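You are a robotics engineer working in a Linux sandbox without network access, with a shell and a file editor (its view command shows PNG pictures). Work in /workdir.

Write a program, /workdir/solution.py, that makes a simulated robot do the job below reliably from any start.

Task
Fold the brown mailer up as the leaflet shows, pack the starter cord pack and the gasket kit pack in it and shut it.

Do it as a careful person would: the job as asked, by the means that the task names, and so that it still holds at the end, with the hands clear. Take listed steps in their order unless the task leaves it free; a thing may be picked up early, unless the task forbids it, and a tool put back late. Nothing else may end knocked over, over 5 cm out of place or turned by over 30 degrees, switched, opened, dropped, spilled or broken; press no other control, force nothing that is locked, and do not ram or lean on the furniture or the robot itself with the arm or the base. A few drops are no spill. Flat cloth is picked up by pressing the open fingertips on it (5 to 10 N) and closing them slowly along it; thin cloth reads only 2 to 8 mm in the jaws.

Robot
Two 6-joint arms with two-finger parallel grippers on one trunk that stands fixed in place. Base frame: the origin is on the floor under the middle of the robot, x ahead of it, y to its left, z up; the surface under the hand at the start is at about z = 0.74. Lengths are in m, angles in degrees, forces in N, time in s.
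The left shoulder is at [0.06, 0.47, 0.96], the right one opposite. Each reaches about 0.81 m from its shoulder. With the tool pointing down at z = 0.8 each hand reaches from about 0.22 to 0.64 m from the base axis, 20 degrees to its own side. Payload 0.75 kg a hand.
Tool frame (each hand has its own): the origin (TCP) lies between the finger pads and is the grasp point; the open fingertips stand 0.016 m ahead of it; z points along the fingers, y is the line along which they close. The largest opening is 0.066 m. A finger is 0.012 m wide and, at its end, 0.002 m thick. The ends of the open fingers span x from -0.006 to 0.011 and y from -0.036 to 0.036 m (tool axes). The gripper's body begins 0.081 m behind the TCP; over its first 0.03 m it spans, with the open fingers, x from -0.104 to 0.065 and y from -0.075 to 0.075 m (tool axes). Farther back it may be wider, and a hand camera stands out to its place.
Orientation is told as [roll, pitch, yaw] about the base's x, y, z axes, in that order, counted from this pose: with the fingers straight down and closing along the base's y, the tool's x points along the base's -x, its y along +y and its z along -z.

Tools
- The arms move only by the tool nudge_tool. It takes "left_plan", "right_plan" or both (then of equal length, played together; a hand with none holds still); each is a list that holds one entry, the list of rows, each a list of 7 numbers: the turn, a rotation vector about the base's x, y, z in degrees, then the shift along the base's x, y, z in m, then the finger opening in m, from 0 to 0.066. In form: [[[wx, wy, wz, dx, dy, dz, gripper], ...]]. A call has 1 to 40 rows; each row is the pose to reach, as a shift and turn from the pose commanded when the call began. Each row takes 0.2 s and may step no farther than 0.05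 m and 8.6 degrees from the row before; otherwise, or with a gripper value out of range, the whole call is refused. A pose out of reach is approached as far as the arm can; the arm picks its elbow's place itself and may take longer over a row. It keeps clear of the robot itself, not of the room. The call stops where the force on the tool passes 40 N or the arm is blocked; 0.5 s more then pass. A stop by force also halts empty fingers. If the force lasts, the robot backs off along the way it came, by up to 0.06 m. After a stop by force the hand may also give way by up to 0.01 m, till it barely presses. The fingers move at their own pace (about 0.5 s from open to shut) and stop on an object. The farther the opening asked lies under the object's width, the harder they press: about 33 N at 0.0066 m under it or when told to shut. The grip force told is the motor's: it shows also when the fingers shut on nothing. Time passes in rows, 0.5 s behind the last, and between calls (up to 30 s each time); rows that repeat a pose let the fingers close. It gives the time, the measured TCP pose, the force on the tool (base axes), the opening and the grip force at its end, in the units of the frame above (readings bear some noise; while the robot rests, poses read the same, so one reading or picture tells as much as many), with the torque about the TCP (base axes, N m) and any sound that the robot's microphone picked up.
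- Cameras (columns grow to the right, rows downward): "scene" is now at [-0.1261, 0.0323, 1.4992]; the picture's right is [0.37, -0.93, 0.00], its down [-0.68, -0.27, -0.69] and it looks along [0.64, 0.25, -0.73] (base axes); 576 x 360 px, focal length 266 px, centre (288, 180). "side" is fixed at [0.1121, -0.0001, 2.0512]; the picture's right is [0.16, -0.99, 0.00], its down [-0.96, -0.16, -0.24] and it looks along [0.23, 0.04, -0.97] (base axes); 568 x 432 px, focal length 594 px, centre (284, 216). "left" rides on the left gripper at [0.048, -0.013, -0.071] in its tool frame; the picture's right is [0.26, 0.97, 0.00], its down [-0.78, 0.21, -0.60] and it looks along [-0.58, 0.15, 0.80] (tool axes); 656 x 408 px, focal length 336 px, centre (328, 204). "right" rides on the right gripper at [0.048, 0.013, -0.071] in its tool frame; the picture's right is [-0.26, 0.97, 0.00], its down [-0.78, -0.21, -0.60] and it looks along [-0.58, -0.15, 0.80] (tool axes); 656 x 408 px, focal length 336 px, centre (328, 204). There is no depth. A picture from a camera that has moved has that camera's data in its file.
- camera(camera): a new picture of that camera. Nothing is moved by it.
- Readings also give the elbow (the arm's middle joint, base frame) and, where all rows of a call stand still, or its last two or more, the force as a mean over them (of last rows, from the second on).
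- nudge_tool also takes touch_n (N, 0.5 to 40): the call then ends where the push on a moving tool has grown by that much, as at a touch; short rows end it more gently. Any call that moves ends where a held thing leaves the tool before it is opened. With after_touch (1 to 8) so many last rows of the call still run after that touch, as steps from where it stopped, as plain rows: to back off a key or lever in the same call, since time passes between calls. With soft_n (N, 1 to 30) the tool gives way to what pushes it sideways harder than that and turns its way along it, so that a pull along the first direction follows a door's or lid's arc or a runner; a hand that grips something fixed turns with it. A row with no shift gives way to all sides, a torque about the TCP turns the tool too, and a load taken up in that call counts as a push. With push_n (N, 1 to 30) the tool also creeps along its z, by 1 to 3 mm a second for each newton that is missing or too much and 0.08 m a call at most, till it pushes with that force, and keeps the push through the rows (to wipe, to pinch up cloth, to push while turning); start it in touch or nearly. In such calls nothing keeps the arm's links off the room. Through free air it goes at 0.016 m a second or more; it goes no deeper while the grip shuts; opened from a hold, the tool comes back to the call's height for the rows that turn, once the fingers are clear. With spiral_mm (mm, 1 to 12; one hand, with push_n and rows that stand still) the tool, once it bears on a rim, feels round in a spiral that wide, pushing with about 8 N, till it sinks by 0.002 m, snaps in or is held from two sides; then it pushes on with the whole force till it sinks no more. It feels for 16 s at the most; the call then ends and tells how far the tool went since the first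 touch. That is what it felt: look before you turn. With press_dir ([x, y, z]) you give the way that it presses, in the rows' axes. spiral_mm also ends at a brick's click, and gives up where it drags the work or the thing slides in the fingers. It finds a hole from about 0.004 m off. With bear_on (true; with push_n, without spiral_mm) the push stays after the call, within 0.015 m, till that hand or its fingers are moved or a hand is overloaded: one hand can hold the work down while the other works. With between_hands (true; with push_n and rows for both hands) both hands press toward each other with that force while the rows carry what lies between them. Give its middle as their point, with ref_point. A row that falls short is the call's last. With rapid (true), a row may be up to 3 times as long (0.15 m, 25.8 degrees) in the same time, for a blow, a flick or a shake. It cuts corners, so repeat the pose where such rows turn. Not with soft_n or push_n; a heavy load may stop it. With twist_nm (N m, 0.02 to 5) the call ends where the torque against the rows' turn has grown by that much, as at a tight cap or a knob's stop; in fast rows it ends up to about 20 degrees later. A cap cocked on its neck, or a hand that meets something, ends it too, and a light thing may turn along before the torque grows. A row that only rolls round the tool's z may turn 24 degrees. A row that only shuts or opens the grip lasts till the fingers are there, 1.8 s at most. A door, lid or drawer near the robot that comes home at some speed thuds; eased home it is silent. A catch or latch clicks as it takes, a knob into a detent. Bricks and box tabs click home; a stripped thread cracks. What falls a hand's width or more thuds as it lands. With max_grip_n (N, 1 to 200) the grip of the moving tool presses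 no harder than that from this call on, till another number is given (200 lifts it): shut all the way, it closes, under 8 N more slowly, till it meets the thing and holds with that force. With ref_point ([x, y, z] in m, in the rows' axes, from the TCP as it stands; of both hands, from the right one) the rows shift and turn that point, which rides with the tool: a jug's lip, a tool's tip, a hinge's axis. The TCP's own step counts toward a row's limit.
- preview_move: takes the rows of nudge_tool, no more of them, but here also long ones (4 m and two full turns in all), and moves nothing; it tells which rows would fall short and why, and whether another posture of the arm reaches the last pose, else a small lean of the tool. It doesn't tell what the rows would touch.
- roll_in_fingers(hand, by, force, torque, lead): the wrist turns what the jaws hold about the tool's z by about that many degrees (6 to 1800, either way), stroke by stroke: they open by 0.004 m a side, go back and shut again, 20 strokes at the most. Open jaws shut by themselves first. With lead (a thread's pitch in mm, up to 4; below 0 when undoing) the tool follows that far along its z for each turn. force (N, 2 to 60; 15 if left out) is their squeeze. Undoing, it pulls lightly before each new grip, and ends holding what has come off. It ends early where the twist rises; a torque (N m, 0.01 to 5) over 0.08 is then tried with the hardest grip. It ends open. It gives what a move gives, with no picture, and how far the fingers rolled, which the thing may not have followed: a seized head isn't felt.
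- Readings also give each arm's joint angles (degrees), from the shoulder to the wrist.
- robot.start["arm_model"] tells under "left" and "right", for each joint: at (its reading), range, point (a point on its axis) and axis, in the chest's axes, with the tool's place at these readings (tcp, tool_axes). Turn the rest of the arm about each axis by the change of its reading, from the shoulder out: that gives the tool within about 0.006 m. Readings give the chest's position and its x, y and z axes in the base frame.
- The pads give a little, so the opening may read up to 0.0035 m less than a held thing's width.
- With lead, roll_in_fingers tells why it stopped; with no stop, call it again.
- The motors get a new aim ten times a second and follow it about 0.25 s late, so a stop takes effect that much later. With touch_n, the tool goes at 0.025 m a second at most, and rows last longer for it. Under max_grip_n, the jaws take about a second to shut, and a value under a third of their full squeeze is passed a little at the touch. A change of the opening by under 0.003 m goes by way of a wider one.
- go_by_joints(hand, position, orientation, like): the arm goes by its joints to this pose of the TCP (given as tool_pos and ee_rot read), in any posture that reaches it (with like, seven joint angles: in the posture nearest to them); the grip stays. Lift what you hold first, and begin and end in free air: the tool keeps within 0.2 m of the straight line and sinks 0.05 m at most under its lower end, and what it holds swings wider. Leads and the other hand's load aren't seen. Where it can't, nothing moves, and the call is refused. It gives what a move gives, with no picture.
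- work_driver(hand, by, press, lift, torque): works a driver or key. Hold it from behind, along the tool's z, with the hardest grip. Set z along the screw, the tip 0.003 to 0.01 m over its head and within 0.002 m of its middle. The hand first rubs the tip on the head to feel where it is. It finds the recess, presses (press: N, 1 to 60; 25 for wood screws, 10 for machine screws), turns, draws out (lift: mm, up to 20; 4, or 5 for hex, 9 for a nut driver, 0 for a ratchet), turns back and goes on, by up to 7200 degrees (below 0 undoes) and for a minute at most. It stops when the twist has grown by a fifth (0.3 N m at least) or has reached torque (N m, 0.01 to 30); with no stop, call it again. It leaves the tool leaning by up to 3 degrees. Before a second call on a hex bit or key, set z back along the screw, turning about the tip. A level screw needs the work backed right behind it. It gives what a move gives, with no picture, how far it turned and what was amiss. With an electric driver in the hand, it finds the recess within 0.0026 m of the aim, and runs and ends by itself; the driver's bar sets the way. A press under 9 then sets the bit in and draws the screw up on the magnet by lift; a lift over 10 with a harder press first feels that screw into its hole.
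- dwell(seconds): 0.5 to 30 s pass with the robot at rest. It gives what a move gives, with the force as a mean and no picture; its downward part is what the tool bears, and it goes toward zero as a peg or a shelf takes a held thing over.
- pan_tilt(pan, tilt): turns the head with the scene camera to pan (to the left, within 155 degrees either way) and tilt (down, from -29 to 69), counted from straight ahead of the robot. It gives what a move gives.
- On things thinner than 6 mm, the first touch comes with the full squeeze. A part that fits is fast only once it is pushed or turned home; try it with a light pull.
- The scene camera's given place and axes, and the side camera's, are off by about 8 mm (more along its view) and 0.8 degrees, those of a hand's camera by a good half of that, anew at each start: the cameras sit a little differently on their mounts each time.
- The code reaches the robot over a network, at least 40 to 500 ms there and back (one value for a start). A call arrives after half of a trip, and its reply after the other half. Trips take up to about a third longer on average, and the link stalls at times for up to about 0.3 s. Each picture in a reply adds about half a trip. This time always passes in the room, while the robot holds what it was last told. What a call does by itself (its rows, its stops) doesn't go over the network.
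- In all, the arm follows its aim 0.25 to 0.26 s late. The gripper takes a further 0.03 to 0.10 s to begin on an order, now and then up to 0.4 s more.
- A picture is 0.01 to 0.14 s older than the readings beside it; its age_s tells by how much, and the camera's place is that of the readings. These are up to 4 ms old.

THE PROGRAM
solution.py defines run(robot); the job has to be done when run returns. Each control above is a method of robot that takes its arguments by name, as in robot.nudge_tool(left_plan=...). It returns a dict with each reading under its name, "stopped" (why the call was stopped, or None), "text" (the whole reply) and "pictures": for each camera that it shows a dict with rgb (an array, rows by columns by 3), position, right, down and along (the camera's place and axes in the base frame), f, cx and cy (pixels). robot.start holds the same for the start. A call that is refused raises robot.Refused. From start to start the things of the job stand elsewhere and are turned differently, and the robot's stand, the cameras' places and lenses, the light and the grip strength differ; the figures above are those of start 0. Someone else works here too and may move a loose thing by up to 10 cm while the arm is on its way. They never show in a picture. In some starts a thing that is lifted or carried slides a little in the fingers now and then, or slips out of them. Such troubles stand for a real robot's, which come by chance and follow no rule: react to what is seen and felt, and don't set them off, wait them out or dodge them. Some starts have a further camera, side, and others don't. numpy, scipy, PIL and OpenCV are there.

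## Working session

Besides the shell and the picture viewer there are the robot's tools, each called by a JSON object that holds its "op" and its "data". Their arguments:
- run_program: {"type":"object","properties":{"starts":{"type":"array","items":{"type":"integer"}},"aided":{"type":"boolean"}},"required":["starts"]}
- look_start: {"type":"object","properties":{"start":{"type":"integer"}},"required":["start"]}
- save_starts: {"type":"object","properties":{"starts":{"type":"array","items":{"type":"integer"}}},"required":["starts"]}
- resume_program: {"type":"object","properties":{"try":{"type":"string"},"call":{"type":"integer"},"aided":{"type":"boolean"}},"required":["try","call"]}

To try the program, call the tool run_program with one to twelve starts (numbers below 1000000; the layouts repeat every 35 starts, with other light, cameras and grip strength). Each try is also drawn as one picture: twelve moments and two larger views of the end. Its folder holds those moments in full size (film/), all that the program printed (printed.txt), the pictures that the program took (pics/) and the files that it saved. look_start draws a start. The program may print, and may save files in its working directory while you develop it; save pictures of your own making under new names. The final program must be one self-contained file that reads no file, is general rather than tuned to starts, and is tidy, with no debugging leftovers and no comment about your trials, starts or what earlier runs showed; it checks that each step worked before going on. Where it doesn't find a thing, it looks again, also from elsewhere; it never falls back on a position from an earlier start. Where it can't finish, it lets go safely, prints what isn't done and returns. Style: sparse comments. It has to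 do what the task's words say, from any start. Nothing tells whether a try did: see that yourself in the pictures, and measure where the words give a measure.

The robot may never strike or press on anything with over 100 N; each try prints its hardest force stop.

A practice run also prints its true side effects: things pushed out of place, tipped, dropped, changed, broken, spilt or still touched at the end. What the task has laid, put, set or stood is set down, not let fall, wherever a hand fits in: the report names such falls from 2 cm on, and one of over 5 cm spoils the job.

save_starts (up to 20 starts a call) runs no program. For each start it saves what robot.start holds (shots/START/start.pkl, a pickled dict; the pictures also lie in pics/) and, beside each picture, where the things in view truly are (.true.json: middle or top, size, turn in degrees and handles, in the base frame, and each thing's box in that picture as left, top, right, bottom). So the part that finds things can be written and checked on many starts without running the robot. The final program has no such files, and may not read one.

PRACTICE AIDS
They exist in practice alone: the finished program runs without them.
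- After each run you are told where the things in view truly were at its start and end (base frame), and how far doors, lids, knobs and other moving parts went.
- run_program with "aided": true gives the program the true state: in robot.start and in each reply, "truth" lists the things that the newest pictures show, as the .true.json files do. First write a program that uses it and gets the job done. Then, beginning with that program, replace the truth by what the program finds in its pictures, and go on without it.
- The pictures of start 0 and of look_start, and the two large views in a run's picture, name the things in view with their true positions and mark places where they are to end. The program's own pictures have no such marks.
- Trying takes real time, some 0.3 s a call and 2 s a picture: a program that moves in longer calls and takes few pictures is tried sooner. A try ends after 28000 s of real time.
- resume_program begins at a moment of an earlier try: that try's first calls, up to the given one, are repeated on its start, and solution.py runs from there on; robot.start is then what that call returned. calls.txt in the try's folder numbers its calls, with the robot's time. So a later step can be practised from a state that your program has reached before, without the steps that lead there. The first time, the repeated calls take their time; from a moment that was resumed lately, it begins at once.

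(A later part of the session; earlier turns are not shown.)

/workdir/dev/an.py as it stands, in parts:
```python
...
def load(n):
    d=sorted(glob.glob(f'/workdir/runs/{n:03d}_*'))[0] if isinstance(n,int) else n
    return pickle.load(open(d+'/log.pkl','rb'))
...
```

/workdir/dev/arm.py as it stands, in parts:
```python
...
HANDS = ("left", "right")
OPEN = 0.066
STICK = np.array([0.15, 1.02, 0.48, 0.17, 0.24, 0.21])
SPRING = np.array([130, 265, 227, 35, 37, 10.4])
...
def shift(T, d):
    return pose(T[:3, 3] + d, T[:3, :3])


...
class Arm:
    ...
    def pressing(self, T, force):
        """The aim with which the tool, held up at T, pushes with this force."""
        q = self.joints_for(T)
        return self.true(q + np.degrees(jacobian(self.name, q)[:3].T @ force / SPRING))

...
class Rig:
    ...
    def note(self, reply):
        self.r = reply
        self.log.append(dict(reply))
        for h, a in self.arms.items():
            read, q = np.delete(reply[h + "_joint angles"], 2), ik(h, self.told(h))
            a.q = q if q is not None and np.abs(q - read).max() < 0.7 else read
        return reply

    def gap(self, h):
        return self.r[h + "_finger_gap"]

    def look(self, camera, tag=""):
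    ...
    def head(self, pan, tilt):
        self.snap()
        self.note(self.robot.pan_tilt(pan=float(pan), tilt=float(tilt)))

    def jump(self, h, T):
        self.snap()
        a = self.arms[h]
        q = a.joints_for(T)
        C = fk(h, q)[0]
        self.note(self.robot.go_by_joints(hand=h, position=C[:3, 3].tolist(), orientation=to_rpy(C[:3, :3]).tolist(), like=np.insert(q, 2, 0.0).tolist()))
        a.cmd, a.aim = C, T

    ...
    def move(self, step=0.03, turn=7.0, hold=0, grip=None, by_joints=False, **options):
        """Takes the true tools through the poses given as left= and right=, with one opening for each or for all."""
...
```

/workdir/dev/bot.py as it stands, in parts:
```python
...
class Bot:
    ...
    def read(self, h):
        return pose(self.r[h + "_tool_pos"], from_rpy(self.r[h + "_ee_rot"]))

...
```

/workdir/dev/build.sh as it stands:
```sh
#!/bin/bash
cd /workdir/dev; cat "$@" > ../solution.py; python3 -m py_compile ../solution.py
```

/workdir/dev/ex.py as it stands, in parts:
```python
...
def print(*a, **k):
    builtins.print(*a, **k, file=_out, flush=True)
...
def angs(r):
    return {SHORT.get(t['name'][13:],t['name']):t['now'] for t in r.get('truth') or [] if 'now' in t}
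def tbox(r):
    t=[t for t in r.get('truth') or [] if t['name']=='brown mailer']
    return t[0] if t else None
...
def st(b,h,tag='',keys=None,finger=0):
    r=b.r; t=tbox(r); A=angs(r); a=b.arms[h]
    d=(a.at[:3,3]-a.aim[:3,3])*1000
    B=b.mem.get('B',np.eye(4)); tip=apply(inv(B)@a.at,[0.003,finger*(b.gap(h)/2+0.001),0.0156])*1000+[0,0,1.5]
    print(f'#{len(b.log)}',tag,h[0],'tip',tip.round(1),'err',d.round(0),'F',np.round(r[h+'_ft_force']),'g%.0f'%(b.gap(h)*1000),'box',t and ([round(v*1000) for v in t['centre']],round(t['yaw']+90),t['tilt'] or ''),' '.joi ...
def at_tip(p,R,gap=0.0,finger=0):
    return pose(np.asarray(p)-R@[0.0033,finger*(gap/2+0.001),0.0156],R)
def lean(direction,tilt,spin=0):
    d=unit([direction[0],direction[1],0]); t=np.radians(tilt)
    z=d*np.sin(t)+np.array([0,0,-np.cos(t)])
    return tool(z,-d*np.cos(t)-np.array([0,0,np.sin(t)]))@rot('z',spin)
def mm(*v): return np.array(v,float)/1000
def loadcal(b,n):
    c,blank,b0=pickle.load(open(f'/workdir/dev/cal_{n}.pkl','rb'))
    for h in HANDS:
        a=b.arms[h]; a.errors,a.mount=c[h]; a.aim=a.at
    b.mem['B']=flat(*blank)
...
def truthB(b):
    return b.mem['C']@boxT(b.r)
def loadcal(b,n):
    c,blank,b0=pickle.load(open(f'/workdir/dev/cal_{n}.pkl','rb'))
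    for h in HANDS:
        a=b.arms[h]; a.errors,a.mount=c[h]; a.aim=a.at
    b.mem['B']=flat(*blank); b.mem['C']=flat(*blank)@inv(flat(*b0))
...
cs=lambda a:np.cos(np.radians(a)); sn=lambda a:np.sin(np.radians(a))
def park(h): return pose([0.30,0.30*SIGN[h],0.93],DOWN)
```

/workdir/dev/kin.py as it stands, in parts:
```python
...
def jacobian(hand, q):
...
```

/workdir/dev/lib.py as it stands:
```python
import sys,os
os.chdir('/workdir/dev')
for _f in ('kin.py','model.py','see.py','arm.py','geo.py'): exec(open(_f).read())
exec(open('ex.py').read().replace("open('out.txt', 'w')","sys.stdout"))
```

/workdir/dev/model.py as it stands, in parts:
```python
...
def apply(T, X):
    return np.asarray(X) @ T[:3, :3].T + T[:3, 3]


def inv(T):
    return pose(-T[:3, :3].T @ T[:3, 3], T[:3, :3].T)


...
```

{"op": "run_program", "data": {"starts": [4], "aided": true}}

```text
start 4: the program ran to its end; ended at 44 s after 22 calls; force stops 0; side effects: mailer is still touched; picture: runs/018_start4/film.png
truly, at the start (base frame, m): brown mailer middle [0.304, -0.021, 0.741], turned -88.0 degrees; starter cord pack middle [0.364, 0.355, 0.749], turned -8.0 degrees; brown mailer inside top [0.308, -0.021, 0.743], turned -88.0 degrees; gasket kit pack middle [0.498, -0.245, 0.749], turned 27.0 degrees; brown mailer left back ear middle [0.386, 0.097, 0.741], turned to 0.0 degrees (shut 90.0, open 0.0); brown mailer left inner wall middle [0.296, 0.173, 0.741], turned to 0.0 degrees (shut 90.0, open 0.0); brown mailer left wall top middle [0.297, 0.139, 0.741], turned to 0.0 degrees (shut 90.0, open 0.0); brown mailer left outer wall middle [0.299, 0.104, 0.741], turned to -0.0 degrees (shut 90.0, open 0.0); brown mailer left lid wing middle [0.474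, 0.091, 0.741], turned to 0.0 degrees (shut 90.0, open 0.0); brown mailer right outer wall middle [0.309, -0.146, 0.741], turned to -0.0 degrees (shut 90.0, open 0.0); brown mailer right front ear middle [0.222, -0.14, 0.741], turned to -0.0 degrees (shut 90.0, open 0.0); brown mailer left front ear middle [0.213, 0.09, 0.741], turned to -0.0 degrees (shut 90.0, open 0.0); brown mailer front wall middle [0.217, -0.025, 0.741], turned to 0.0 degrees (shut 90.0, open 0.0); brown mailer back wall middle [0.392, -0.017, 0.741], turned to -0.0 degrees (shut 90.0, open 0.0); brown mailer right wall top middle [0.311, -0.181, 0.741], turned to 0.0 degrees (shut 90.0, open 0.0); brown mailer right back ear middle [0.396, -0.132, 0.741], turned to 0.0 degrees (shut 90.0, open 0.0)
truly, at the end (base frame, m): brown mailer middle [0.322, -0.003, 0.741], turned -74.0 degrees; starter cord pack middle [0.364, 0.355, 0.749], turned -8.0 degrees; brown mailer inside top [0.326, -0.002, 0.743], turned -74.0 degrees; gasket kit pack middle [0.498, -0.245, 0.749], turned 27.0 degrees; brown mailer left back ear middle [0.375, 0.131, 0.742], turned to -0.0 degrees (shut 90.0, open 0.0); brown mailer back wall middle [0.407, 0.02, 0.742], turned to 0.1 degrees (shut 90.0, open 0.0); brown mailer right outer wall middle [0.355, -0.124, 0.742], turned to 0.2 degrees (shut 90.0, open 0.0); brown mailer right back ear middle [0.436, -0.091, 0.742], turned to 0.1 degrees (shut 90.0, open 0.0); brown mailer left lid wing middle [0.462, 0.145, 0.742], turned to 0.0 degrees (shut 90.0, open 0.0); brown mailer left outer wall middle [0.289, 0.117, 0.742], turned to 0.2 degrees (shut 90.0, open 0.0); brown mailer left wall top middle [0.279, 0.151, 0.742], turned to -0.0 degrees (shut 90.0, open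 0.0); brown mailer right wall top middle [0.365, -0.157, 0.742], turned to -0.0 degrees (shut 90.0, open 0.0); brown mailer left inner wall middle [0.27, 0.184, 0.742], turned to -0.0 degrees (shut 90.0, open 0.0); brown mailer front wall middle [0.237, -0.027, 0.742], turned to 0.1 degrees (shut 90.0, open 0.0); brown mailer right front ear middle [0.269, -0.137, 0.742], turned to 0.0 degrees (shut 90.0, open 0.0); brown mailer right inner wall middle [0.374, -0.19, 0.742], turned to -0.0 degrees (shut 90.0, open 0.0)
truly, parts that move: brown mailer left back ear turns from 90 (shut) to 0 (open) degrees: 0 at the start, 0 to 1.3 on the way, -0 at the end; brown mailer left inner wall turns from 90 (shut) to 0 (open) degrees: 0 at the start, 0 to 0 on the way, -0 at the end; brown mailer left wall top turns from 90 (shut) to 0 (open) degrees: 0 at the start, 0 to 0 on the way, -0 at the end; brown mailer left outer wall turns from 90 (shut) to 0 (open) degrees: -0 at the start, -0 to 0.2 on the way, 0.2 at the end; brown mailer left lid wing turns from 90 (shut) to 0 (open) degrees: 0 at the start, 0 to 0 on the way, 0 at the end; brown mailer right outer wall turns from 90 (shut) to 0 (open) degrees: -0 at the start, -0 to 0.2 on the way, 0.2 at the end; brown mailer right front ear turns from 90 (shut) to 0 (open) degrees: -0 at the start, -0 to -0 on the way, 0 at the end; brown mailer left front ear turns from 90 (shut) to 0 (open) degrees: -0 at the start, -0 to -0 on the way, 0 at the end
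```

```bash
cd /workdir/runs; cat $(ls -d * | tail -1)/out.txt
```

```text
#7 pressed l tip [ 9.6 85.   3. ] err [ 2. -4.  6.] F [ 4. -5.  7.] g0 box ([304, -21, 741], 2, '')  
#8 dragged l tip [ -7.2 106.    3. ] err [ 4. -4.  5.] F [ 7. -7. -2.] g0 box ([318, 0, 741], 20, '')  
#8 dragged r tip [ 54.7 -54.9   2.7] err [0. 1. 6.] F [-10. -12.  12.] g0 box ([318, 0, 741], 20, '')  
[ 0.31956233 -0.00221909 19.4668577 ]
#12 hold r tip [ 32.9 -46.5   2.3] err [ 8. 11. 19.] F [ 6.  9. 14.] g0 box ([318, -1, 741], 20, '')  
#14 pushed l tip [ 81.6 138.5   1.6] err [-1.  3.  0.] F [-7. 10. -2.] g66 box ([318, -2, 741], 19, '')  
#15 arc l tip [ 81.  122.1  36.1] err [-1.  0. -2.] F [-2.  3. -7.] g66 box ([318, -2, 741], 19, '') bearL=1 
#16 let go l tip [ 81.5 158.9  68.3] err [-0. -1. -2.] F [ 9. -8. -5.] g66 box ([318, -2, 741], 19, '') bearL=1 
#18 under l tip [ 90.8 137.8   3.6] err [ 1.  6. -2.] F [-13.  13.   7.] g66 box ([318, -3, 741], 18, '')  
#19 raised l tip [ 92.6 110.5  16.5] err [-1.  1. -1.] F [-10.   4.   3.] g66 box ([322, -3, 741], 16, '')  
#20 gripped l tip [ 94.8 106.9  19.9] err [ 1. -0.  0.] F [ 3. -2.  4.] g0 box ([322, -3, 741], 16, '')  
0.0 20.7
```

```bash
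cd /workdir/runs; cat 017*/out.txt | cut -c1-170; cat 016*/out.txt | cut -c1-170;  cat 011*/out.txt | cut -c1-150 | head -30
```

```text
#7 hold r tip [ 72.8 -42.4   2.2] err [ 9. 11. 19.] F [ 4.  6. 14.] g0 box ([304, -22, 742], 2, '')  
#9 T8 F3 pushed l tip [ 81.2 140.7   0.4] err [2. 4. 1.] F [-3.  9.  1.] g66 box ([303, -23, 742], 2, '')  
#10    arc l tip [ 81.8 139.5  12.2] err [ 0.  6. -6.] F [-0.  5. -7.] g66 box ([303, -23, 742], 2, '') bearL=13 
#13 T8 F7 pushed l tip [ 82.7 139.    0.5] err [ 5. 11. -1.] F [ 1. 11. -2.] g66 box ([304, -24, 742], 2, '')  
#14    arc l tip [ 83.  137.9  12.2] err [ 3. 12. -9.] F [-2. 11. -7.] g66 box ([304, -25, 742], 2, '') bearL=13 
#17 T18 F3 pushed l tip [ 81.  140.9   1.5] err [2. 3. 2.] F [-7. 12.  3.] g66 box ([304, -25, 742], 2, '')  
#18    arc l tip [ 80.3 135.   16.3] err [-1.  1. -2.] F [-1.  2. -7.] g66 box ([304, -25, 742], 2, '') bearL=1 
#21 T18 F7 pushed l tip [ 82.3 140.5   1.2] err [ 4.  9. -1.] F [-1. 11. -2.] g66 box ([304, -25, 742], 2, '')  
#22    arc l tip [ 78.8 127.8  19.8] err [-1.  1. -1.] F [-1.  1. -6.] g66 box ([304, -25, 742], 2, '')  
#25 T30 F3 pushed l tip [ 78.8 142.1   1.1] err [1. 3. 2.] F [-8. 11.  3.] g66 box ([304, -25, 742], 2, '')  
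#26    arc l tip [ 79.6 135.9  16.9] err [-1.  0. -1.] F [-1.  0. -7.] g66 box ([304, -25, 742], 2, '') bearL=1 
#29 T30 F7 pushed l tip [ 79.5 140.3   1.9] err [4. 7. 0.] F [ 1. 10. -2.] g66 box ([304, -25, 742], 2, '')  
#30    arc l tip [ 80.6 138.1  15.2] err [ 2.  8. -6.] F [-2.  9. -6.] g66 box ([304, -25, 742], 2, '') bearL=14 
#33 T45 F3 pushed l tip [ 79.9 141.5   1.7] err [2. 2. 3.] F [-6.  8.  4.] g66 box ([304, -25, 742], 2, '')  
#34    arc l tip [ 80.1 139.4  14.6] err [ 1.  4. -4.] F [-1.  6. -7.] g66 box ([304, -25, 742], 1, '') bearL=14 
#37 T45 F7 pushed l tip [ 80.  141.2   2.3] err [6. 8. 1.] F [-1. 11. -4.] g66 box ([304, -25, 742], 1, '') bearL=1 
#38    arc l tip [ 81.6 138.   17. ] err [ 6.  8. -4.] F [ 1.  9. -5.] g66 box ([305, -25, 742], 1, '') bearL=17 
#7 pressed l tip [10.7 74.1  2.9] err [ 5. -8.  9.] F [  7. -11.  10.] g0 box ([304, -21, 741], 2, '')  
#8 dragged l tip [-3.8 98.6  3. ] err [ 5. -4.  8.] F [ 8. -9.  0.] g0 box ([319, 0, 741], 15, '')  
#8 dragged r tip [ 48.7 -47.5   2.4] err [-0.  2.  9.] F [-11. -13.  14.] g0 box ([319, 0, 741], 15, '')  
[ 0.32056229 -0.0022284  15.4668577 ]
#12 hold r tip [ -1.8 -32.2   2.2] err [ 7. 11. 17.] F [ 9. 15. 15.] g0 box ([319, -1, 741], 16, '')  
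#13 above l tip [ 86.3 152.2  10.3] err [-1. -1.  0.] F [ 3. -0.  3.] g66 box ([318, -1, 741], 16, '')  
#14 pushed l tip [ 92.5 138.6   3.6] err [5. 4. 3.] F [-2.  7. -2.] g66 box ([319, -3, 741], 15, '')  
#15 arc l tip [ 86.  133.6  19.5] err [-1.  0. -2.] F [ 6. -3. -8.] g66 box ([319, -3, 741], 15, '')  
#16 under l tip [ 92.  134.7   3.7] err [3. 7. 0.] F [-13.  14.   8.] g66 box ([320, -5, 741], 14, '')  
#17 raised l tip [ 93.4 112.1  17.5] err [-0.  1. -2.] F [-4.  1. -7.] g65 box ([321, -6, 741], 12, '')  
#18 gripped l tip [ 93.  109.4  21. ] err [-1.  0.  0.] F [ 4. -2.  2.] g0 box ([321, -6, 741], 12, '')  
0.0003 20.5
#4 above r tip [  16.7 -277.8   39.7] err [ 1. -0. -0.] F [3. 2. 4.] g0 box ([304, -21, 741], 2, '')  
#20 10mm r tip [  16.4 -277.3   10.3] err [0. 0. 0.] F [-4. -1.  4.] g0 box ([304, -21, 741], 2, '')  
#21 0mm r tip [  15.7 -278.4    0.1] err [-0. -1.  0.] F [-8. -3.  7.] g0 box ([304, -21, 741], 2, '')  
#22 press5 r tip [  16.1 -278.2   -0.1] err [2. 1. 2.] F [ 1.  1. 10.] g0 box ([304, -21, 741], 2, '')  
#23 press10 r tip [  16.1 -278.3   -0.1] err [4. 3. 5.] F [ 2.  3. 13.] g0 box ([304, -21, 741], 2, '')  
#24 press15 r tip [  16.1 -278.1   -0.2] err [6. 4. 7.] F [ 2.  3. 18.] g0 box ([304, -21, 741], 2, '')  
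#50 above r tip [33.7  7.4 12.6] err [-2. -3.  1.] F [ -7. -11.   3.] g0 box ([304, -21, 741], 2, '')  
#51 hold r tip [33.5  6.8  2.2] err [ 9. 12. 22.] F [ 6.  8. 16.] g0 box ([303, -23, 741], 2, '')  
#53 above l tip [ 82.1 150.7   8.6] err [-0.  1.  1.] F [-8.  6.  5.] g66 box ([303, -23, 741], 2, '')  
#54 slid l tip [ 85.2 146.1   1. ] err [4. 3. 4.] F [-7.  6.  3.] g66 box ([303, -23, 741], 2, '')  
#55 pushed l tip [ 80.9 138.9   2.4] err [3. 4. 0.] F [-2.  7. -5.] g66 box ([303, -23, 741], 2, '')  
#56 arc5 l tip [ 81.1 138.5   5.7] err [ 3.  5. -4.] F [-3.  6. -7.] g66 box ([303, -23, 741], 2, '') bearL=4 
#57 arc10 l tip [ 81.4 137.    9.8] err [ 4.  4. -4.] F [ 4.  3. -8.] g66 box ([303, -24, 741], 2, '') bearL=9 
#58 arc20 l tip [ 81.  134.5  19.8] err [ 3.  4. -3.] F [-0.  4. -6.] g66 box ([302, -24, 741], 2, '') bearL=20 
#59 arc30 l tip [ 79.1 128.1  29.5] err [ 1.  1. -1.] F [-1.  0. -6.] g66 box ([302, -24, 741], 2, '') bearL=7 
#60 off l tip [ 81.9 160.   24.7] err [-0. -0. -0.] F [ 7. -5. -8.] g66 box ([302, -24, 741], 2, '') bearL=7 
#61 under l tip [ 82.4 127.5   3.2] err [ 0.  2. -1.] F [-8.  5.  4.] g66 box ([302, -24, 741], 2, '') bearL=13 
#62 fold45 l tip [ 80.5 119.3  20.8] err [-1.  1. -5.] F [-2.  2. -7.] g66 box ([302, -24, 741], 2, '') bearL=36 
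#63 back l tip [ 80.7 127.4   6. ] err [-2. -0. -2.] F [ 2. -2.  3.] g66 box ([302, -24, 741], 2, '') bearL=16 
#64 fold70 l tip [ 82.1 107.8  31.7] err [-0.  3. -3.] F [-2.  3. -6.] g66 box ([302, -24, 741], 2, '') bearL=57 
#65 back l tip [ 81.5 128.9   4.3] err [-1.  1. -0.] F [ 1. -1.  3.] g66 box ([302, -24, 741], 2, '') bearL=26 
#66 fold90 l tip [83.5 92.6 37.1] err [ 1.  0. -1.] F [-8.  8.  4.] g66 box ([302, -24, 741], 2, '') bearL=81 
#67 back l tip [ 81.2 127.6   4.4] err [-1. -0. -0.] F [ 2. -3.  3.] g66 box ([302, -24, 741], 2, '') bearL=40 
#68 fold110 l tip [83.3 80.8 36.2] err [ 1.  2. -0.] F [-8.  8.  4.] g66 box ([302, -24, 741], 2, '') bearL=99 
#69 back l tip [ 81.9 128.1   4.7] err [-0.  0.  0.] F [ 3. -3.  2.] g66 box ([302, -24, 741], 2, '') bearL=50 
#70 fold140 l tip [83.  64.1 28.3] err [1. 2. 2.] F [-6.  7.  6.] g66 box ([302, -25, 741], 2, '') bearL=129 
#71 back l tip [ 81.5 128.8   4. ] err [-1.  1. -1.] F [ 1. -1.  4.] g66 box ([302, -25, 741], 2, '') bearL=67 
#74  l tip [ 80.2 106.   25.8] err [-2.  2. -3.] F [-2.  0.  3.] g66 box ([302, -25, 741], 2, '') bearL=67 
```

```bash
cd /workdir/dev; cat > e11.py <<'E'
def go(b,robot):
    loadcal(b,4); B=b.mem['B']
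    L,Rr=b.arms['left'],b.arms['right']
    b.head(0,55); b.look('side')
    for h in HANDS: b.jump(h,park(h))
    P=lambda x,y,z: apply(B,mm(x,y,z-1.5))
    Rh=lean([0.4,1],20,180)
    b.move(left=at_tip(P(85,155,50),lean([0,-1],20),OPEN,1),right=at_tip(P(75,-40,50),Rh),grip={'right':0,'left':OPEN},by_joints=True,step=0.045)
    T=at_tip(P(75,-40,3),Rh)
    b.move(right=shift(T,[0,0,.012])); b.move(right=[T,Rr.pressing(T,[0,0,-14])],step=0.005); st(b,'right','hold')
    def rd():
        t=apply(inv(B)@L.at,[0.003,b.gap('left')/2+0.001,0.0156])*1000+[0,0,1.5]
        return f"({t[1]:.1f},{t[2]:.1f}|{51.5*sn(angs(b.r).get('bearL',np.nan)):.1f})"
    for tilt,F in ((18,7),(-4,7),(8,7),(45,7),(60,7)):
        B=b.mem['B']=truthB(b)
        R=lean(B[:3,:3]@[0,-1,0],tilt)
        T=lambda y,z,f=(0,0,0),x=82: L.pressing(at_tip(P(x,y,z),R,OPEN,1),B[:3,:3]@np.array(f))
        b.move(left=[T(151,25),T(151,8)],step=0.01)
        o=[]
        b.move(left=[T(151,0.5),T(151,0.5,(0,0,-5))],step=0.004); o.append(rd())
        b.move(left=[T(142.5,0.5,(0,-2,-5)),T(142.5,0.5,(0,-F-2,-5))],step=0.004); o.append(rd())
        b.move(left=[T(142.5,0.5,(0,-F,0))],step=0.004); o.append(rd())
        for a in (1,2,3,4,6,8,10,14):
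            b.move(left=[T(91+51.5*cs(a),1+51.5*sn(a),(0,-F,1))],step=0.003); o.append(rd())
        b.note(robot.dwell(seconds=3)); o.append(rd())
        print(tilt,F,' '.join(o))
        b.move(left=[T(155,16),T(155,30),T(132,30),T(132,4),T(132,4,(0,0,-3)),T(132,25)],step=0.012)
E
./build.sh kin.py model.py see.py arm.py ex.py e11.py
```

```text
(no output)
```

{"op": "run_program", "data": {"starts": [4], "aided": true}}

```text
start 4: the program ran to its end; ended at 126 s after 77 calls; force stops 0; side effects: mailer back is still touched; picture: runs/019_start4/film.png
truly, at the start (base frame, m): brown mailer middle [0.304, -0.021, 0.741], turned -88.0 degrees; starter cord pack middle [0.364, 0.355, 0.749], turned -8.0 degrees; brown mailer inside top [0.308, -0.021, 0.743], turned -88.0 degrees; gasket kit pack middle [0.498, -0.245, 0.749], turned 27.0 degrees; brown mailer left back ear middle [0.386, 0.097, 0.741], turned to 0.0 degrees (shut 90.0, open 0.0); brown mailer left inner wall middle [0.296, 0.173, 0.741], turned to 0.0 degrees (shut 90.0, open 0.0); brown mailer left wall top middle [0.297, 0.139, 0.741], turned to 0.0 degrees (shut 90.0, open 0.0); brown mailer left outer wall middle [0.299, 0.104, 0.741], turned to -0.0 degrees (shut 90.0, open 0.0); brown mailer left lid wing middle [0.474, 0.091, 0.741], turned to 0.0 degrees (shut 90.0, open 0.0); brown mailer right outer wall middle [0.309, -0.146, 0.741], turned to -0.0 degrees (shut 90.0, open 0.0); brown mailer right front ear middle [0.222, -0.14, 0.741], turned to -0.0 degrees (shut 90.0, open 0.0); brown mailer left front ear middle [0.213, 0.09, 0.741], turned to -0.0 degrees (shut 90.0, open 0.0); brown mailer front wall middle [0.217, -0.025, 0.741], turned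 to 0.0 degrees (shut 90.0, open 0.0); brown mailer back wall middle [0.392, -0.017, 0.741], turned to -0.0 degrees (shut 90.0, open 0.0); brown mailer right wall top middle [0.311, -0.181, 0.741], turned to 0.0 degrees (shut 90.0, open 0.0); brown mailer right back ear middle [0.396, -0.132, 0.741], turned to 0.0 degrees (shut 90.0, open 0.0)
truly, at the end (base frame, m): brown mailer middle [0.305, -0.026, 0.742], turned -89.0 degrees; starter cord pack middle [0.364, 0.355, 0.749], turned -8.0 degrees; brown mailer inside top [0.309, -0.026, 0.743], turned -89.0 degrees; gasket kit pack middle [0.498, -0.245, 0.749], turned 27.0 degrees; brown mailer back wall middle [0.393, -0.025, 0.741], turned to 0.1 degrees (shut 90.0, open 0.0); brown mailer left back ear middle [0.39, 0.09, 0.744], turned to 6.3 degrees (shut 90.0, open 0.0); brown mailer right back ear middle [0.393, -0.14, 0.742], turned to 0.2 degrees (shut 90.0, open 0.0); brown mailer left outer wall middle [0.303, 0.099, 0.742], turned to 0.2 degrees (shut 90.0, open 0.0); brown mailer left wall top middle [0.303, 0.134, 0.742], turned to -0.0 degrees (shut 90.0, open 0.0); brown mailer right outer wall middle [0.306, -0.151, 0.742], turned to 0.1 degrees (shut 90.0, open 0.0); brown mailer lid middle [0.479, -0.024, 0.741], turned to 0.0 degrees (shut 90.0, open 0.0); brown mailer left lid wing middle [0.478, 0.081, 0.742], turned to 0.1 degrees (shut 90.0, open 0.0); brown mailer right lid wing middle [0.481, -0.13, 0.742], turned to 0.1 degrees (shut 90.0, open 0.0); brown mailer left inner wall middle [0.303, 0.168, 0.742], turned to -0.0 degrees (shut 90.0, open 0.0); brown mailer right wall top middle [0.306, -0.186, 0.742], turned to -0.0 degrees (shut 90.0, open 0.0); brown mailer right inner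 wall middle [0.307, -0.22, 0.742], turned to -0.0 degrees (shut 90.0, open 0.0)
truly, parts that move: brown mailer left back ear turns from 90 (shut) to 0 (open) degrees: 0 at the start, 0 to 24 on the way, 6.3 at the end; brown mailer left inner wall turns from 90 (shut) to 0 (open) degrees: 0 at the start, 0 to 0 on the way, -0 at the end; brown mailer left wall top turns from 90 (shut) to 0 (open) degrees: 0 at the start, 0 to 0 on the way, -0 at the end; brown mailer left outer wall turns from 90 (shut) to 0 (open) degrees: -0 at the start, -0 to 0.3 on the way, 0.2 at the end; brown mailer left lid wing turns from 90 (shut) to 0 (open) degrees: 0 at the start, 0 to 0.1 on the way, 0.1 at the end; brown mailer right outer wall turns from 90 (shut) to 0 (open) degrees: -0 at the start, -0 to 0.1 on the way, 0.1 at the end; brown mailer right front ear turns from 90 (shut) to 0 (open) degrees: -0 at the start, -0 to -0 on the way, -0 at the end; brown mailer left front ear turns from 90 (shut) to 0 (open) degrees: -0 at the start, -0 to -0 on the way, -0 at the end
```

```bash
cd /workdir/runs; cat $(ls -d * | tail -1)/out.txt
```

```text
#7 hold r tip [ 72.6 -42.3   2.2] err [ 9. 11. 19.] F [ 6.  7. 15.] g0 box ([303, -22, 742], 2, '')  
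18 7 (151.6,0.4|0.0) (140.1,2.0|0.4) (139.1,2.7|1.0) (139.2,3.5|1.5) (139.1,3.9|1.9) (138.7,4.1|2.2) (138.5,4.4|2.4) (138.6,4.8|2.7) (129.6,11.3|0.9) (128.3,12.9|0.9) (127.6,17.0|0.9) (127.0,18.2|0.9)
-4 7 (148.0,6.3|0.1) (121.7,7.8|0.1) (123.6,7.6|0.1) (125.5,4.6|0.1) (125.8,4.9|0.1) (125.9,5.2|0.1) (128.0,5.6|0.1) (125.9,7.6|0.1) (126.4,9.1|0.1) (125.8,10.9|0.1) (125.2,15.3|0.1) (123.8,17.5|0.1)
8 7 (151.7,0.4|0.1) (140.3,0.5|0.0) (139.9,1.2|0.9) (139.8,1.7|1.3) (139.8,2.2|1.8) (139.7,2.7|2.2) (139.6,2.9|2.6) (139.5,3.4|3.1) (139.1,4.4|4.0) (139.1,6.2|5.7) (138.1,11.7|11.1) (137.6,13.0|12.6)
45 7 (151.8,0.8|0.0) (140.7,2.4|0.8) (140.2,2.7|1.1) (140.5,3.2|1.7) (140.2,3.6|2.2) (139.8,4.0|2.5) (139.8,4.3|2.9) (139.6,5.5|4.1) (139.4,6.9|5.7) (139.2,9.7|8.4) (138.2,14.3|12.8) (137.6,16.5|15.0)
60 7 (151.0,1.0|2.1) (139.9,1.2|2.2) (134.2,5.3|9.3) (133.8,6.8|10.8) (133.3,7.6|11.7) (133.2,8.7|12.7) (132.4,9.8|14.4) (132.9,11.5|15.2) (132.6,12.0|15.9) (132.0,13.9|17.5) (131.6,17.7|20.8) (131.7,17.8|20.9)
```

```bash
cd /workdir/dev; cat > e11.py <<'E'
def go(b,robot):
    loadcal(b,4); B=b.mem['B']
    L,Rr=b.arms['left'],b.arms['right']
    b.head(0,55); b.look('side')
    for h in HANDS: b.jump(h,park(h))
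    P=lambda x,y,z: apply(B,mm(x,y,z-1.5))
    Rh=lean([0.4,1],20,180)
    b.move(left=at_tip(P(85,155,50),lean([0,-1],20),OPEN,1),right=at_tip(P(75,-40,50),Rh),grip={'right':0,'left':OPEN},by_joints=True,step=0.045)
    T=at_tip(P(75,-40,3),Rh)
    b.move(right=shift(T,[0,0,.012])); b.move(right=[T,Rr.pressing(T,[0,0,-14])],step=0.005); st(b,'right','hold')
    tip=lambda: apply(inv(B)@L.at,[0.0033,b.gap('left')/2+0.001,0.0156])*1000+[0,0,1.5]
    def rd():
        t=tip()
        return f"({t[1]:.1f},{t[2]:.1f}|{51.5*sn(angs(b.r).get('bearL',np.nan)):.1f})"
    for tilt,down,off,F in ((8,8,0,5),(8,8,3,5),(8,8,-3,5),(8,5,3,3),(8,12,3,8),(18,8,3,5),(18,8,-3,5),(30,8,3,5),(30,8,-3,5),(45,8,3,5),(45,8,-3,5),(58,8,3,5),(58,8,-3,5)):
        B=b.mem['B']=truthB(b)
        R=lean(B[:3,:3]@[0,-1,0],tilt)
        T=lambda y,z,f=(0,0,0),x=82: L.pressing(at_tip(P(x,y,z),R,OPEN,1),B[:3,:3]@np.array(f))
        e=141+off
        b.move(left=[T(e+10,25),T(e+10,8)],step=0.01)
        o=[]
        b.move(left=[T(e+10,0.5),T(e+10,0.5,(0,0,-down)),T(e-8,0.5,(0,0,-down))],step=0.004); o.append(rd())
        x,y,z=tip()
        b.move(left=[T(y-51.5*(1-cs(a)),z+51.5*sn(a),(0,-F,1),x) for a in (3,6,9,12)],step=0.003); o.append(rd())
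        print(tilt,down,off,F,' '.join(o),b.r['stopped'] or '')
        b.move(left=[T(155,16),T(155,30),T(132,30),T(132,4),T(132,4,(0,0,-5)),T(132,25)],step=0.012)
E
./build.sh kin.py model.py see.py arm.py ex.py e11.py
```

```text
(no output)
```

{"op": "run_program", "data": {"starts": [4], "aided": true}}

```text
start 4: the program ran to its end; ended at 154 s after 59 calls; force stops 1, the hardest at 40 N; side effects: mailer back is still touched; picture: runs/020_start4/film.png
truly, at the start (base frame, m): brown mailer middle [0.304, -0.021, 0.741], turned -88.0 degrees; starter cord pack middle [0.364, 0.355, 0.749], turned -8.0 degrees; brown mailer inside top [0.308, -0.021, 0.743], turned -88.0 degrees; gasket kit pack middle [0.498, -0.245, 0.749], turned 27.0 degrees; brown mailer left back ear middle [0.386, 0.097, 0.741], turned to 0.0 degrees (shut 90.0, open 0.0); brown mailer left inner wall middle [0.296, 0.173, 0.741], turned to 0.0 degrees (shut 90.0, open 0.0); brown mailer left wall top middle [0.297, 0.139, 0.741], turned to 0.0 degrees (shut 90.0, open 0.0); brown mailer left outer wall middle [0.299, 0.104, 0.741], turned to -0.0 degrees (shut 90.0, open 0.0); brown mailer left lid wing middle [0.474, 0.091, 0.741], turned to 0.0 degrees (shut 90.0, open 0.0); brown mailer right outer wall middle [0.309, -0.146, 0.741], turned to -0.0 degrees (shut 90.0, open 0.0); brown mailer right front ear middle [0.222, -0.14, 0.741], turned to -0.0 degrees (shut 90.0, open 0.0); brown mailer left front ear middle [0.213, 0.09, 0.741], turned to -0.0 degrees (shut 90.0, open 0.0); brown mailer front wall middle [0.217, -0.025, 0.741], turned to 0.0 degrees (shut 90.0, open 0.0); brown mailer back wall middle [0.392, -0.017, 0.741], turned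 to -0.0 degrees (shut 90.0, open 0.0); brown mailer right wall top middle [0.311, -0.181, 0.741], turned to 0.0 degrees (shut 90.0, open 0.0); brown mailer right back ear middle [0.396, -0.132, 0.741], turned to 0.0 degrees (shut 90.0, open 0.0)
truly, at the end (base frame, m): brown mailer middle [0.305, -0.037, 0.742], turned -89.0 degrees; starter cord pack middle [0.364, 0.355, 0.749], turned -8.0 degrees; brown mailer inside top [0.309, -0.037, 0.743], turned -89.0 degrees; gasket kit pack middle [0.498, -0.245, 0.749], turned 27.0 degrees; brown mailer back wall middle [0.393, -0.036, 0.741], turned to 0.0 degrees (shut 90.0, open 0.0); brown mailer left back ear middle [0.391, 0.079, 0.741], turned to 0.0 degrees (shut 90.0, open 0.0); brown mailer right back ear middle [0.393, -0.151, 0.742], turned to 0.1 degrees (shut 90.0, open 0.0); brown mailer lid middle [0.479, -0.036, 0.742], turned to 0.0 degrees (shut 90.0, open 0.0); brown mailer left outer wall middle [0.304, 0.088, 0.742], turned to 0.0 degrees (shut 90.0, open 0.0); brown mailer left lid wing middle [0.479, 0.07, 0.742], turned to 0.0 degrees (shut 90.0, open 0.0); brown mailer left wall top middle [0.304, 0.123, 0.742], turned to -0.0 degrees (shut 90.0, open 0.0); brown mailer right outer wall middle [0.306, -0.162, 0.742], turned to 0.0 degrees (shut 90.0, open 0.0); brown mailer right lid wing middle [0.481, -0.141, 0.742], turned to 0.1 degrees (shut 90.0, open 0.0); brown mailer left inner wall middle [0.303, 0.157, 0.742], turned to -0.0 degrees (shut 90.0, open 0.0); brown mailer right wall top middle [0.307, -0.197, 0.742], turned to -0.0 degrees (shut 90.0, open 0.0); brown mailer front wall middle [0.217, -0.038, 0.742], turned to -0.0 degrees (shut 90.0, open 0.0)
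truly, parts that move: brown mailer left back ear turns from 90 (shut) to 0 (open) degrees: 0 at the start, 0 to 10.6 on the way, 0 at the end; brown mailer left inner wall turns from 90 (shut) to 0 (open) degrees: 0 at the start, 0 to 0 on the way, -0 at the end; brown mailer left wall top turns from 90 (shut) to 0 (open) degrees: 0 at the start, 0 to 0 on the way, -0 at the end; brown mailer left outer wall turns from 90 (shut) to 0 (open) degrees: -0 at the start, -0 to -0 on the way, 0 at the end; brown mailer left lid wing turns from 90 (shut) to 0 (open) degrees: 0 at the start, 0 to 0 on the way, 0 at the end; brown mailer right outer wall turns from 90 (shut) to 0 (open) degrees: -0 at the start, -0 to -0 on the way, 0 at the end; brown mailer right front ear turns from 90 (shut) to 0 (open) degrees: -0 at the start, -0 to -0 on the way, -0 at the end; brown mailer left front ear turns from 90 (shut) to 0 (open) degrees: -0 at the start, -0 to -0 on the way, -0 at the end
```

```bash
cd /workdir/runs; cat $(ls -d * | tail -1)/out.txt
```

```text
#7 hold r tip [ 73.4 -42.5   2.4] err [10. 11. 19.] F [ 4.  5. 15.] g0 box ([303, -22, 742], 2, '')  
8 8 0 5 (145.9,0.2|0.0) (140.5,8.7|8.1) 
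8 8 3 5 (147.8,0.2|0.0) (141.0,9.8|9.5) 
8 8 -3 5 (143.0,0.2|0.0) (140.7,7.3|7.2) 
8 5 3 3 (144.6,0.3|0.0) (140.4,9.7|8.9) 
8 12 3 8 (153.4,0.1|0.0) (136.1,16.1|0.0) 
18 8 3 5 (149.1,0.5|0.0) (138.5,14.7|0.1) 
18 8 -3 5 (141.8,0.3|0.0) (140.5,8.5|8.1) 
30 8 3 5 (147.2,0.7|0.0) (138.5,14.9|0.0) 
STOP stopped in row 11 (left hand): the force on the tool passed its limit at 40 N (the readings are from after the stop); the commanded pose is now the measured one
30 8 -3 5 (141.7,0.4|0.0) (130.9,23.3|1.3) 
45 8 3 5 (146.4,0.8|1.3) (136.7,24.5|0.0) 
45 8 -3 5 (138.1,1.0|0.0) (126.6,25.1|0.1) 
58 8 3 5 (146.6,1.2|0.1) (136.3,25.2|0.1) 
58 8 -3 5 (140.3,1.0|0.1) (131.4,23.6|-0.0) 
```

```bash
cd /workdir/dev; python3 - <<'E'
s=open('e11.py').read()
a=s.index("    for tilt,down"); 
s=s[:a]+'''    for tilt,down,off,F in ((8,4,0,6),(8,4,4,6),(8,4,-4,6),(6,4,4,6),(11,4,4,6),(11,4,-4,6),(8,2,4,6),(8,6,4,6),(8,4,4,4),(8,4,4,9),(14,4,4,6),(14,4,-4,6)):
        B=b.mem['B']=truthB(b)
        R=lean(B[:3,:3]@[0,-1,0],tilt)
        T=lambda y,z,f=(0,0,0),x=82: L.pressing(at_tip(P(x,y,z),R,OPEN,1),B[:3,:3]@np.array(f))
        e=141+off
        b.move(left=[T(e+10,25),T(e+10,8)],step=0.01)
        o=[]
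        b.move(left=[T(e+10,0.5),T(e+10,0.5,(0,0,-down)),T(e,0.5,(0,-F-down,-down))],step=0.004); o.append(rd())
        x,y,z=tip()
        b.move(left=[T(y-51.5*(1-cs(a)),z+51.5*sn(a),(0,-F,1),x) for a in (3,6,9,12)],step=0.003); o.append(rd())
        print(tilt,down,off,F,' '.join(o),b.r['stopped'] or '',tbox(b.r)['centre'],b.r['left_ft_force'])
        b.move(left=[T(155,16),T(155,30),T(132,30),T(132,4),T(132,4,(0,0,-5)),T(132,25)],step=0.012)
'''
open('e11.py','w').write(s)
E
./build.sh kin.py model.py see.py arm.py ex.py e11.py
```

```text
(no output)
```

{"op": "run_program", "data": {"starts": [4], "aided": true}}

```text
start 4: the program ran to its end; ended at 155 s after 55 calls; force stops 1, the hardest at 40 N; side effects: mailer back is still touched; picture: runs/021_start4/film.png
truly, at the start (base frame, m): brown mailer middle [0.304, -0.021, 0.741], turned -88.0 degrees; starter cord pack middle [0.364, 0.355, 0.749], turned -8.0 degrees; brown mailer inside top [0.308, -0.021, 0.743], turned -88.0 degrees; gasket kit pack middle [0.498, -0.245, 0.749], turned 27.0 degrees; brown mailer left back ear middle [0.386, 0.097, 0.741], turned to 0.0 degrees (shut 90.0, open 0.0); brown mailer left inner wall middle [0.296, 0.173, 0.741], turned to 0.0 degrees (shut 90.0, open 0.0); brown mailer left wall top middle [0.297, 0.139, 0.741], turned to 0.0 degrees (shut 90.0, open 0.0); brown mailer left outer wall middle [0.299, 0.104, 0.741], turned to -0.0 degrees (shut 90.0, open 0.0); brown mailer left lid wing middle [0.474, 0.091, 0.741], turned to 0.0 degrees (shut 90.0, open 0.0); brown mailer right outer wall middle [0.309, -0.146, 0.741], turned to -0.0 degrees (shut 90.0, open 0.0); brown mailer right front ear middle [0.222, -0.14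, 0.741], turned to -0.0 degrees (shut 90.0, open 0.0); brown mailer left front ear middle [0.213, 0.09, 0.741], turned to -0.0 degrees (shut 90.0, open 0.0); brown mailer front wall middle [0.217, -0.025, 0.741], turned to 0.0 degrees (shut 90.0, open 0.0); brown mailer back wall middle [0.392, -0.017, 0.741], turned to -0.0 degrees (shut 90.0, open 0.0); brown mailer right wall top middle [0.311, -0.181, 0.741], turned to 0.0 degrees (shut 90.0, open 0.0); brown mailer right back ear middle [0.396, -0.132, 0.741], turned to 0.0 degrees (shut 90.0, open 0.0)
truly, at the end (base frame, m): brown mailer middle [0.308, -0.033, 0.741], turned -90.0 degrees; starter cord pack middle [0.364, 0.355, 0.749], turned -8.0 degrees; brown mailer inside top [0.312, -0.033, 0.743], turned -90.0 degrees; gasket kit pack middle [0.498, -0.245, 0.749], turned 27.0 degrees; brown mailer back wall middle [0.396, -0.033, 0.741], turned to -0.0 degrees (shut 90.0, open 0.0); brown mailer left back ear middle [0.395, 0.082, 0.741], turned to 0.0 degrees (shut 90.0, open 0.0); brown mailer right back ear middle [0.395, -0.148, 0.742], turned to 0.1 degrees (shut 90.0, open 0.0); brown mailer left lid wing middle [0.483, 0.072, 0.742], turned to 0.0 degrees (shut 90.0, open 0.0); brown mailer left outer wall middle [0.308, 0.092, 0.741], turned to -0.0 degrees (shut 90.0, open 0.0); brown mailer lid middle [0.483, -0.033, 0.741], turned to 0.0 degrees (shut 90.0, open 0.0); brown mailer right outer wall middle [0.308, -0.158, 0.741], turned to 0.0 degrees (shut 90.0, open 0.0); brown mailer left wall top middle [0.308, 0.127, 0.741], turned to -0.0 degrees (shut 90.0, open 0.0); brown mailer right lid wing middle [0.483, -0.138, 0.742], turned to 0.1 degrees (shut 90.0, open 0.0); brown mailer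 left inner wall middle [0.308, 0.162, 0.741], turned to 0.0 degrees (shut 90.0, open 0.0); brown mailer right wall top middle [0.308, -0.192, 0.741], turned to -0.0 degrees (shut 90.0, open 0.0); brown mailer front wall middle [0.22, -0.032, 0.742], turned to -0.0 degrees (shut 90.0, open 0.0)
truly, parts that move: brown mailer left back ear turns from 90 (shut) to 0 (open) degrees: 0 at the start, 0 to 7.7 on the way, 0 at the end; brown mailer left inner wall turns from 90 (shut) to 0 (open) degrees: 0 at the start, 0 to 0 on the way, 0 at the end; brown mailer left wall top turns from 90 (shut) to 0 (open) degrees: 0 at the start, 0 to 0 on the way, -0 at the end; brown mailer left outer wall turns from 90 (shut) to 0 (open) degrees: -0 at the start, -0 to 0.2 on the way, -0 at the end; brown mailer left lid wing turns from 90 (shut) to 0 (open) degrees: 0 at the start, 0 to 0 on the way, 0 at the end; brown mailer right outer wall turns from 90 (shut) to 0 (open) degrees: -0 at the start, -0 to 0.1 on the way, 0 at the end; brown mailer right front ear turns from 90 (shut) to 0 (open) degrees: -0 at the start, -0 to -0 on the way, -0 at the end; brown mailer left front ear turns from 90 (shut) to 0 (open) degrees: -0 at the start, -0 to -0 on the way, -0 at the end
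```

```bash
cd /workdir/runs; cat $(ls -d * | tail -1)/out.txt
```

```text
#7 hold r tip [ 73.1 -43.1   2.4] err [ 9. 10. 19.] F [ 4.  5. 17.] g0 box ([304, -22, 742], 2, '')  
8 4 0 6 (139.8,0.1|0.1) (139.1,6.2|6.0)  [0.304, -0.024, 0.742] [-3.1, 11.2, -8.3]
8 4 4 6 (140.4,0.2|0.0) (139.6,7.0|6.7)  [0.305, -0.025, 0.742] [-3.1, 12.1, -6.7]
STOP stopped in row 12 (left hand): the force on the tool passed its limit at 40 N (the readings are from after the stop); the commanded pose is now the measured one
8 4 -4 6 (139.3,0.0|0.0) (120.0,23.0|-0.0)  [0.308, -0.033, 0.742] [-0.5, 2.3, -6.5]
6 4 4 6 (120.8,11.4|0.0) (101.3,34.1|0.0)  [0.308, -0.033, 0.742] [0.2, 2.1, -6.5]
11 4 4 6 (123.0,12.3|0.0) (104.1,35.9|0.0)  [0.308, -0.033, 0.741] [-1.2, 1.4, -6.4]
11 4 -4 6 (114.2,12.3|0.0) (93.9,36.6|0.0)  [0.308, -0.033, 0.741] [0.7, -1.5, -5.2]
8 2 4 6 (124.3,13.5|0.0) (104.6,36.5|0.0)  [0.308, -0.033, 0.741] [-1.7, 3.1, -6.4]
8 6 4 6 (118.9,10.1|0.0) (99.9,33.1|0.0)  [0.308, -0.033, 0.741] [-0.9, 2.4, -6.0]
8 4 4 4 (125.5,10.4|0.0) (109.7,33.3|0.0)  [0.308, -0.033, 0.741] [0.2, 0.9, -5.7]
8 4 4 9 (114.8,14.1|0.0) (89.3,39.3|0.0)  [0.308, -0.033, 0.741] [-1.4, 1.8, -6.1]
14 4 4 6 (123.5,11.7|0.0) (105.2,35.0|0.0)  [0.308, -0.033, 0.741] [-1.5, 2.1, -6.8]
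14 4 -4 6 (114.7,11.4|0.0) (94.9,35.5|0.0)  [0.308, -0.033, 0.741] [-2.3, 2.1, -5.8]
```

```bash
cd /workdir/dev; cat > t18.py <<'E'
from lib import *
L=pickle.load(open('/workdir/runs/021_start4/lite.pkl','rb'))
for i,e in enumerate(L[6:19],7):
    print(i,round(e['time'],1),e['left_ft_force'],e['left_ft_torque'],e['right_ft_force'],np.delete(e['left_joint angles'],2))
print(L[16]['text'][:900])
q=np.delete(L[16]['left_joint angles'],2); J=jacobian('left',q)
fr=np.radians(STICK)*SPRING; print(fr)
print((np.linalg.inv(J.T)*fr)[:3].round(1))
C=J[:3]@np.diag(1/SPRING)@J[:3].T*1000; print(C.round(2))
E
python3 t18.py; sed -n 14,19p ../runs/021_start4/calls.txt | cut -c1-300
```

```text
7 11.7 [-5.3, 5.3, 3.4] [0.13, 0.19, -0.07] [4.3, 5.2, 16.7] [39.6 30.2 97.8 27.9 42.3 22.7]
8 13.7 [-1.5, 0.9, 3.5] [0.18, 0.16, -0.05] [5.9, 6.3, 16.4] [44.4 39.5 89.  12.3 47.7 40. ]
9 17.0 [-11.0, 25.4, 11.7] [0.66, 0.41, 0.08] [3.1, 1.3, 20.8] [44.9 41.4 86.9 12.6 46.9 41.5]
10 18.9 [-3.1, 11.2, -8.3] [0.0, 0.0, 0.05] [3.2, 1.8, 19.4] [45.1 41.1 86.1 12.  48.5 41.8]
11 22.6 [-1.0, 1.4, -7.0] [-0.16, -0.13, 0.06] [3.0, 2.6, 18.9] [45.9 40.1 84.4 11.2 51.6 42.8]
12 24.4 [2.4, -1.7, 3.5] [0.16, 0.13, -0.05] [3.6, 2.1, 18.4] [44.  39.1 89.6 12.5 47.  39.5]
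13 27.6 [-13.6, 23.3, 9.9] [0.65, 0.25, -0.04] [-0.7, -1.5, 20.7] [45.2 41.2 87.3 13.  46.7 41.2]
14 29.6 [-3.1, 12.1, -6.7] [0.01, -0.04, 0.04] [-1.5, -4.1, 20.5] [45.5 40.8 86.4 11.9 48.4 42. ]
15 33.2 [-2.5, 1.7, -6.7] [-0.13, -0.18, 0.01] [-0.7, -2.4, 20.4] [45.9 40.2 84.1 11.4 51.8 42.4]
16 34.8 [3.1, -2.0, 3.7] [0.16, 0.15, -0.09] [-1.1, -2.1, 19.7] [44.9 40.2 87.3 11.8 48.3 41.3]
17 38.3 [2.4, -1.9, 3.0] [0.21, -0.04, 0.01] [-0.7, -1.2, 4.1] [45.3 42.2 85.2 12.  48.4 42.2]
18 40.9 [-0.5, 2.3, -6.5] [-0.17, -0.2, -0.02] [1.8, 0.0, 2.5] [46.3 40.  84.2 13.  48.4 42. ]
19 44.5 [-0.3, 1.4, -6.6] [-0.15, -0.1, 0.04] [1.9, 0.0, 1.2] [45.9 39.4 82.9 11.2 52.4 43. ]
time: 38.3
left_tool_pos: [0.3904, 0.0924, 0.7633]
left_ee_rot: [-9.5, 3.7, 4.3]
left_ft_force: [2.4, -1.9, 3.0]
left_ft_torque: [0.21, -0.04, 0.01]
left_finger_gap: 0.0661
left_grasp_force: 0.1
left_joint angles: [45.3, 42.2, 0.0, 85.2, 12.0, 48.4, 42.2]
left_elbow: [0.2313, 0.2947, 1.141]
right_tool_pos: [0.3833, -0.0715, 0.7635]
right_ee_rot: [20.5, 4.3, -28.2]
right_ft_force: [-0.7, -1.2, 4.1]
right_ft_torque: [-0.03, 0.06, 0.01]
right_finger_gap: 0.0
right_grasp_force: 22.5
right_joint angles: [47.5, 38.3, 0.0, 95.8, 19.1, 28.3, 60.9]
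right_elbow: [0.217, -0.2989, 1.1577]
left joints allow a turn about the tool's z of: [210.0, -130.0]
chest position: [-0.0003, 0.0, 0.9601]
chest axes: [[1.0, 0.0, 0.0003], [0.0, 1.0, 0.0001], [-0.0003, -0.0001, 1.0]]
head pan, tilt: [0.1, 54.9]
stops so far: 1, the hardest at 40 N
stopped in row 12 (left hand): the force on the tool passed its limit 
[0.3403392  4.71762497 1.90171075 0.10384709 0.15498524 0.03811799]
[[-0.5  9.  -7.3 -0.   0.3 -0. ]
 [-0.5 -9.1  7.4  0.1 -0.3 -0.1]
 [-0.  -9.7  0.  -0.   0.3  0. ]]
[[ 2.4   0.35  0.55]
 [ 0.35  2.02 -0.69]
 [ 0.55 -0.69  1.25]]
14 29.6 s nudge_tool
15 33.2 s nudge_tool
16 34.8 s nudge_tool
17 38.3 s nudge_tool
18 40.9 s nudge_tool
19 44.5 s nudge_tool
```

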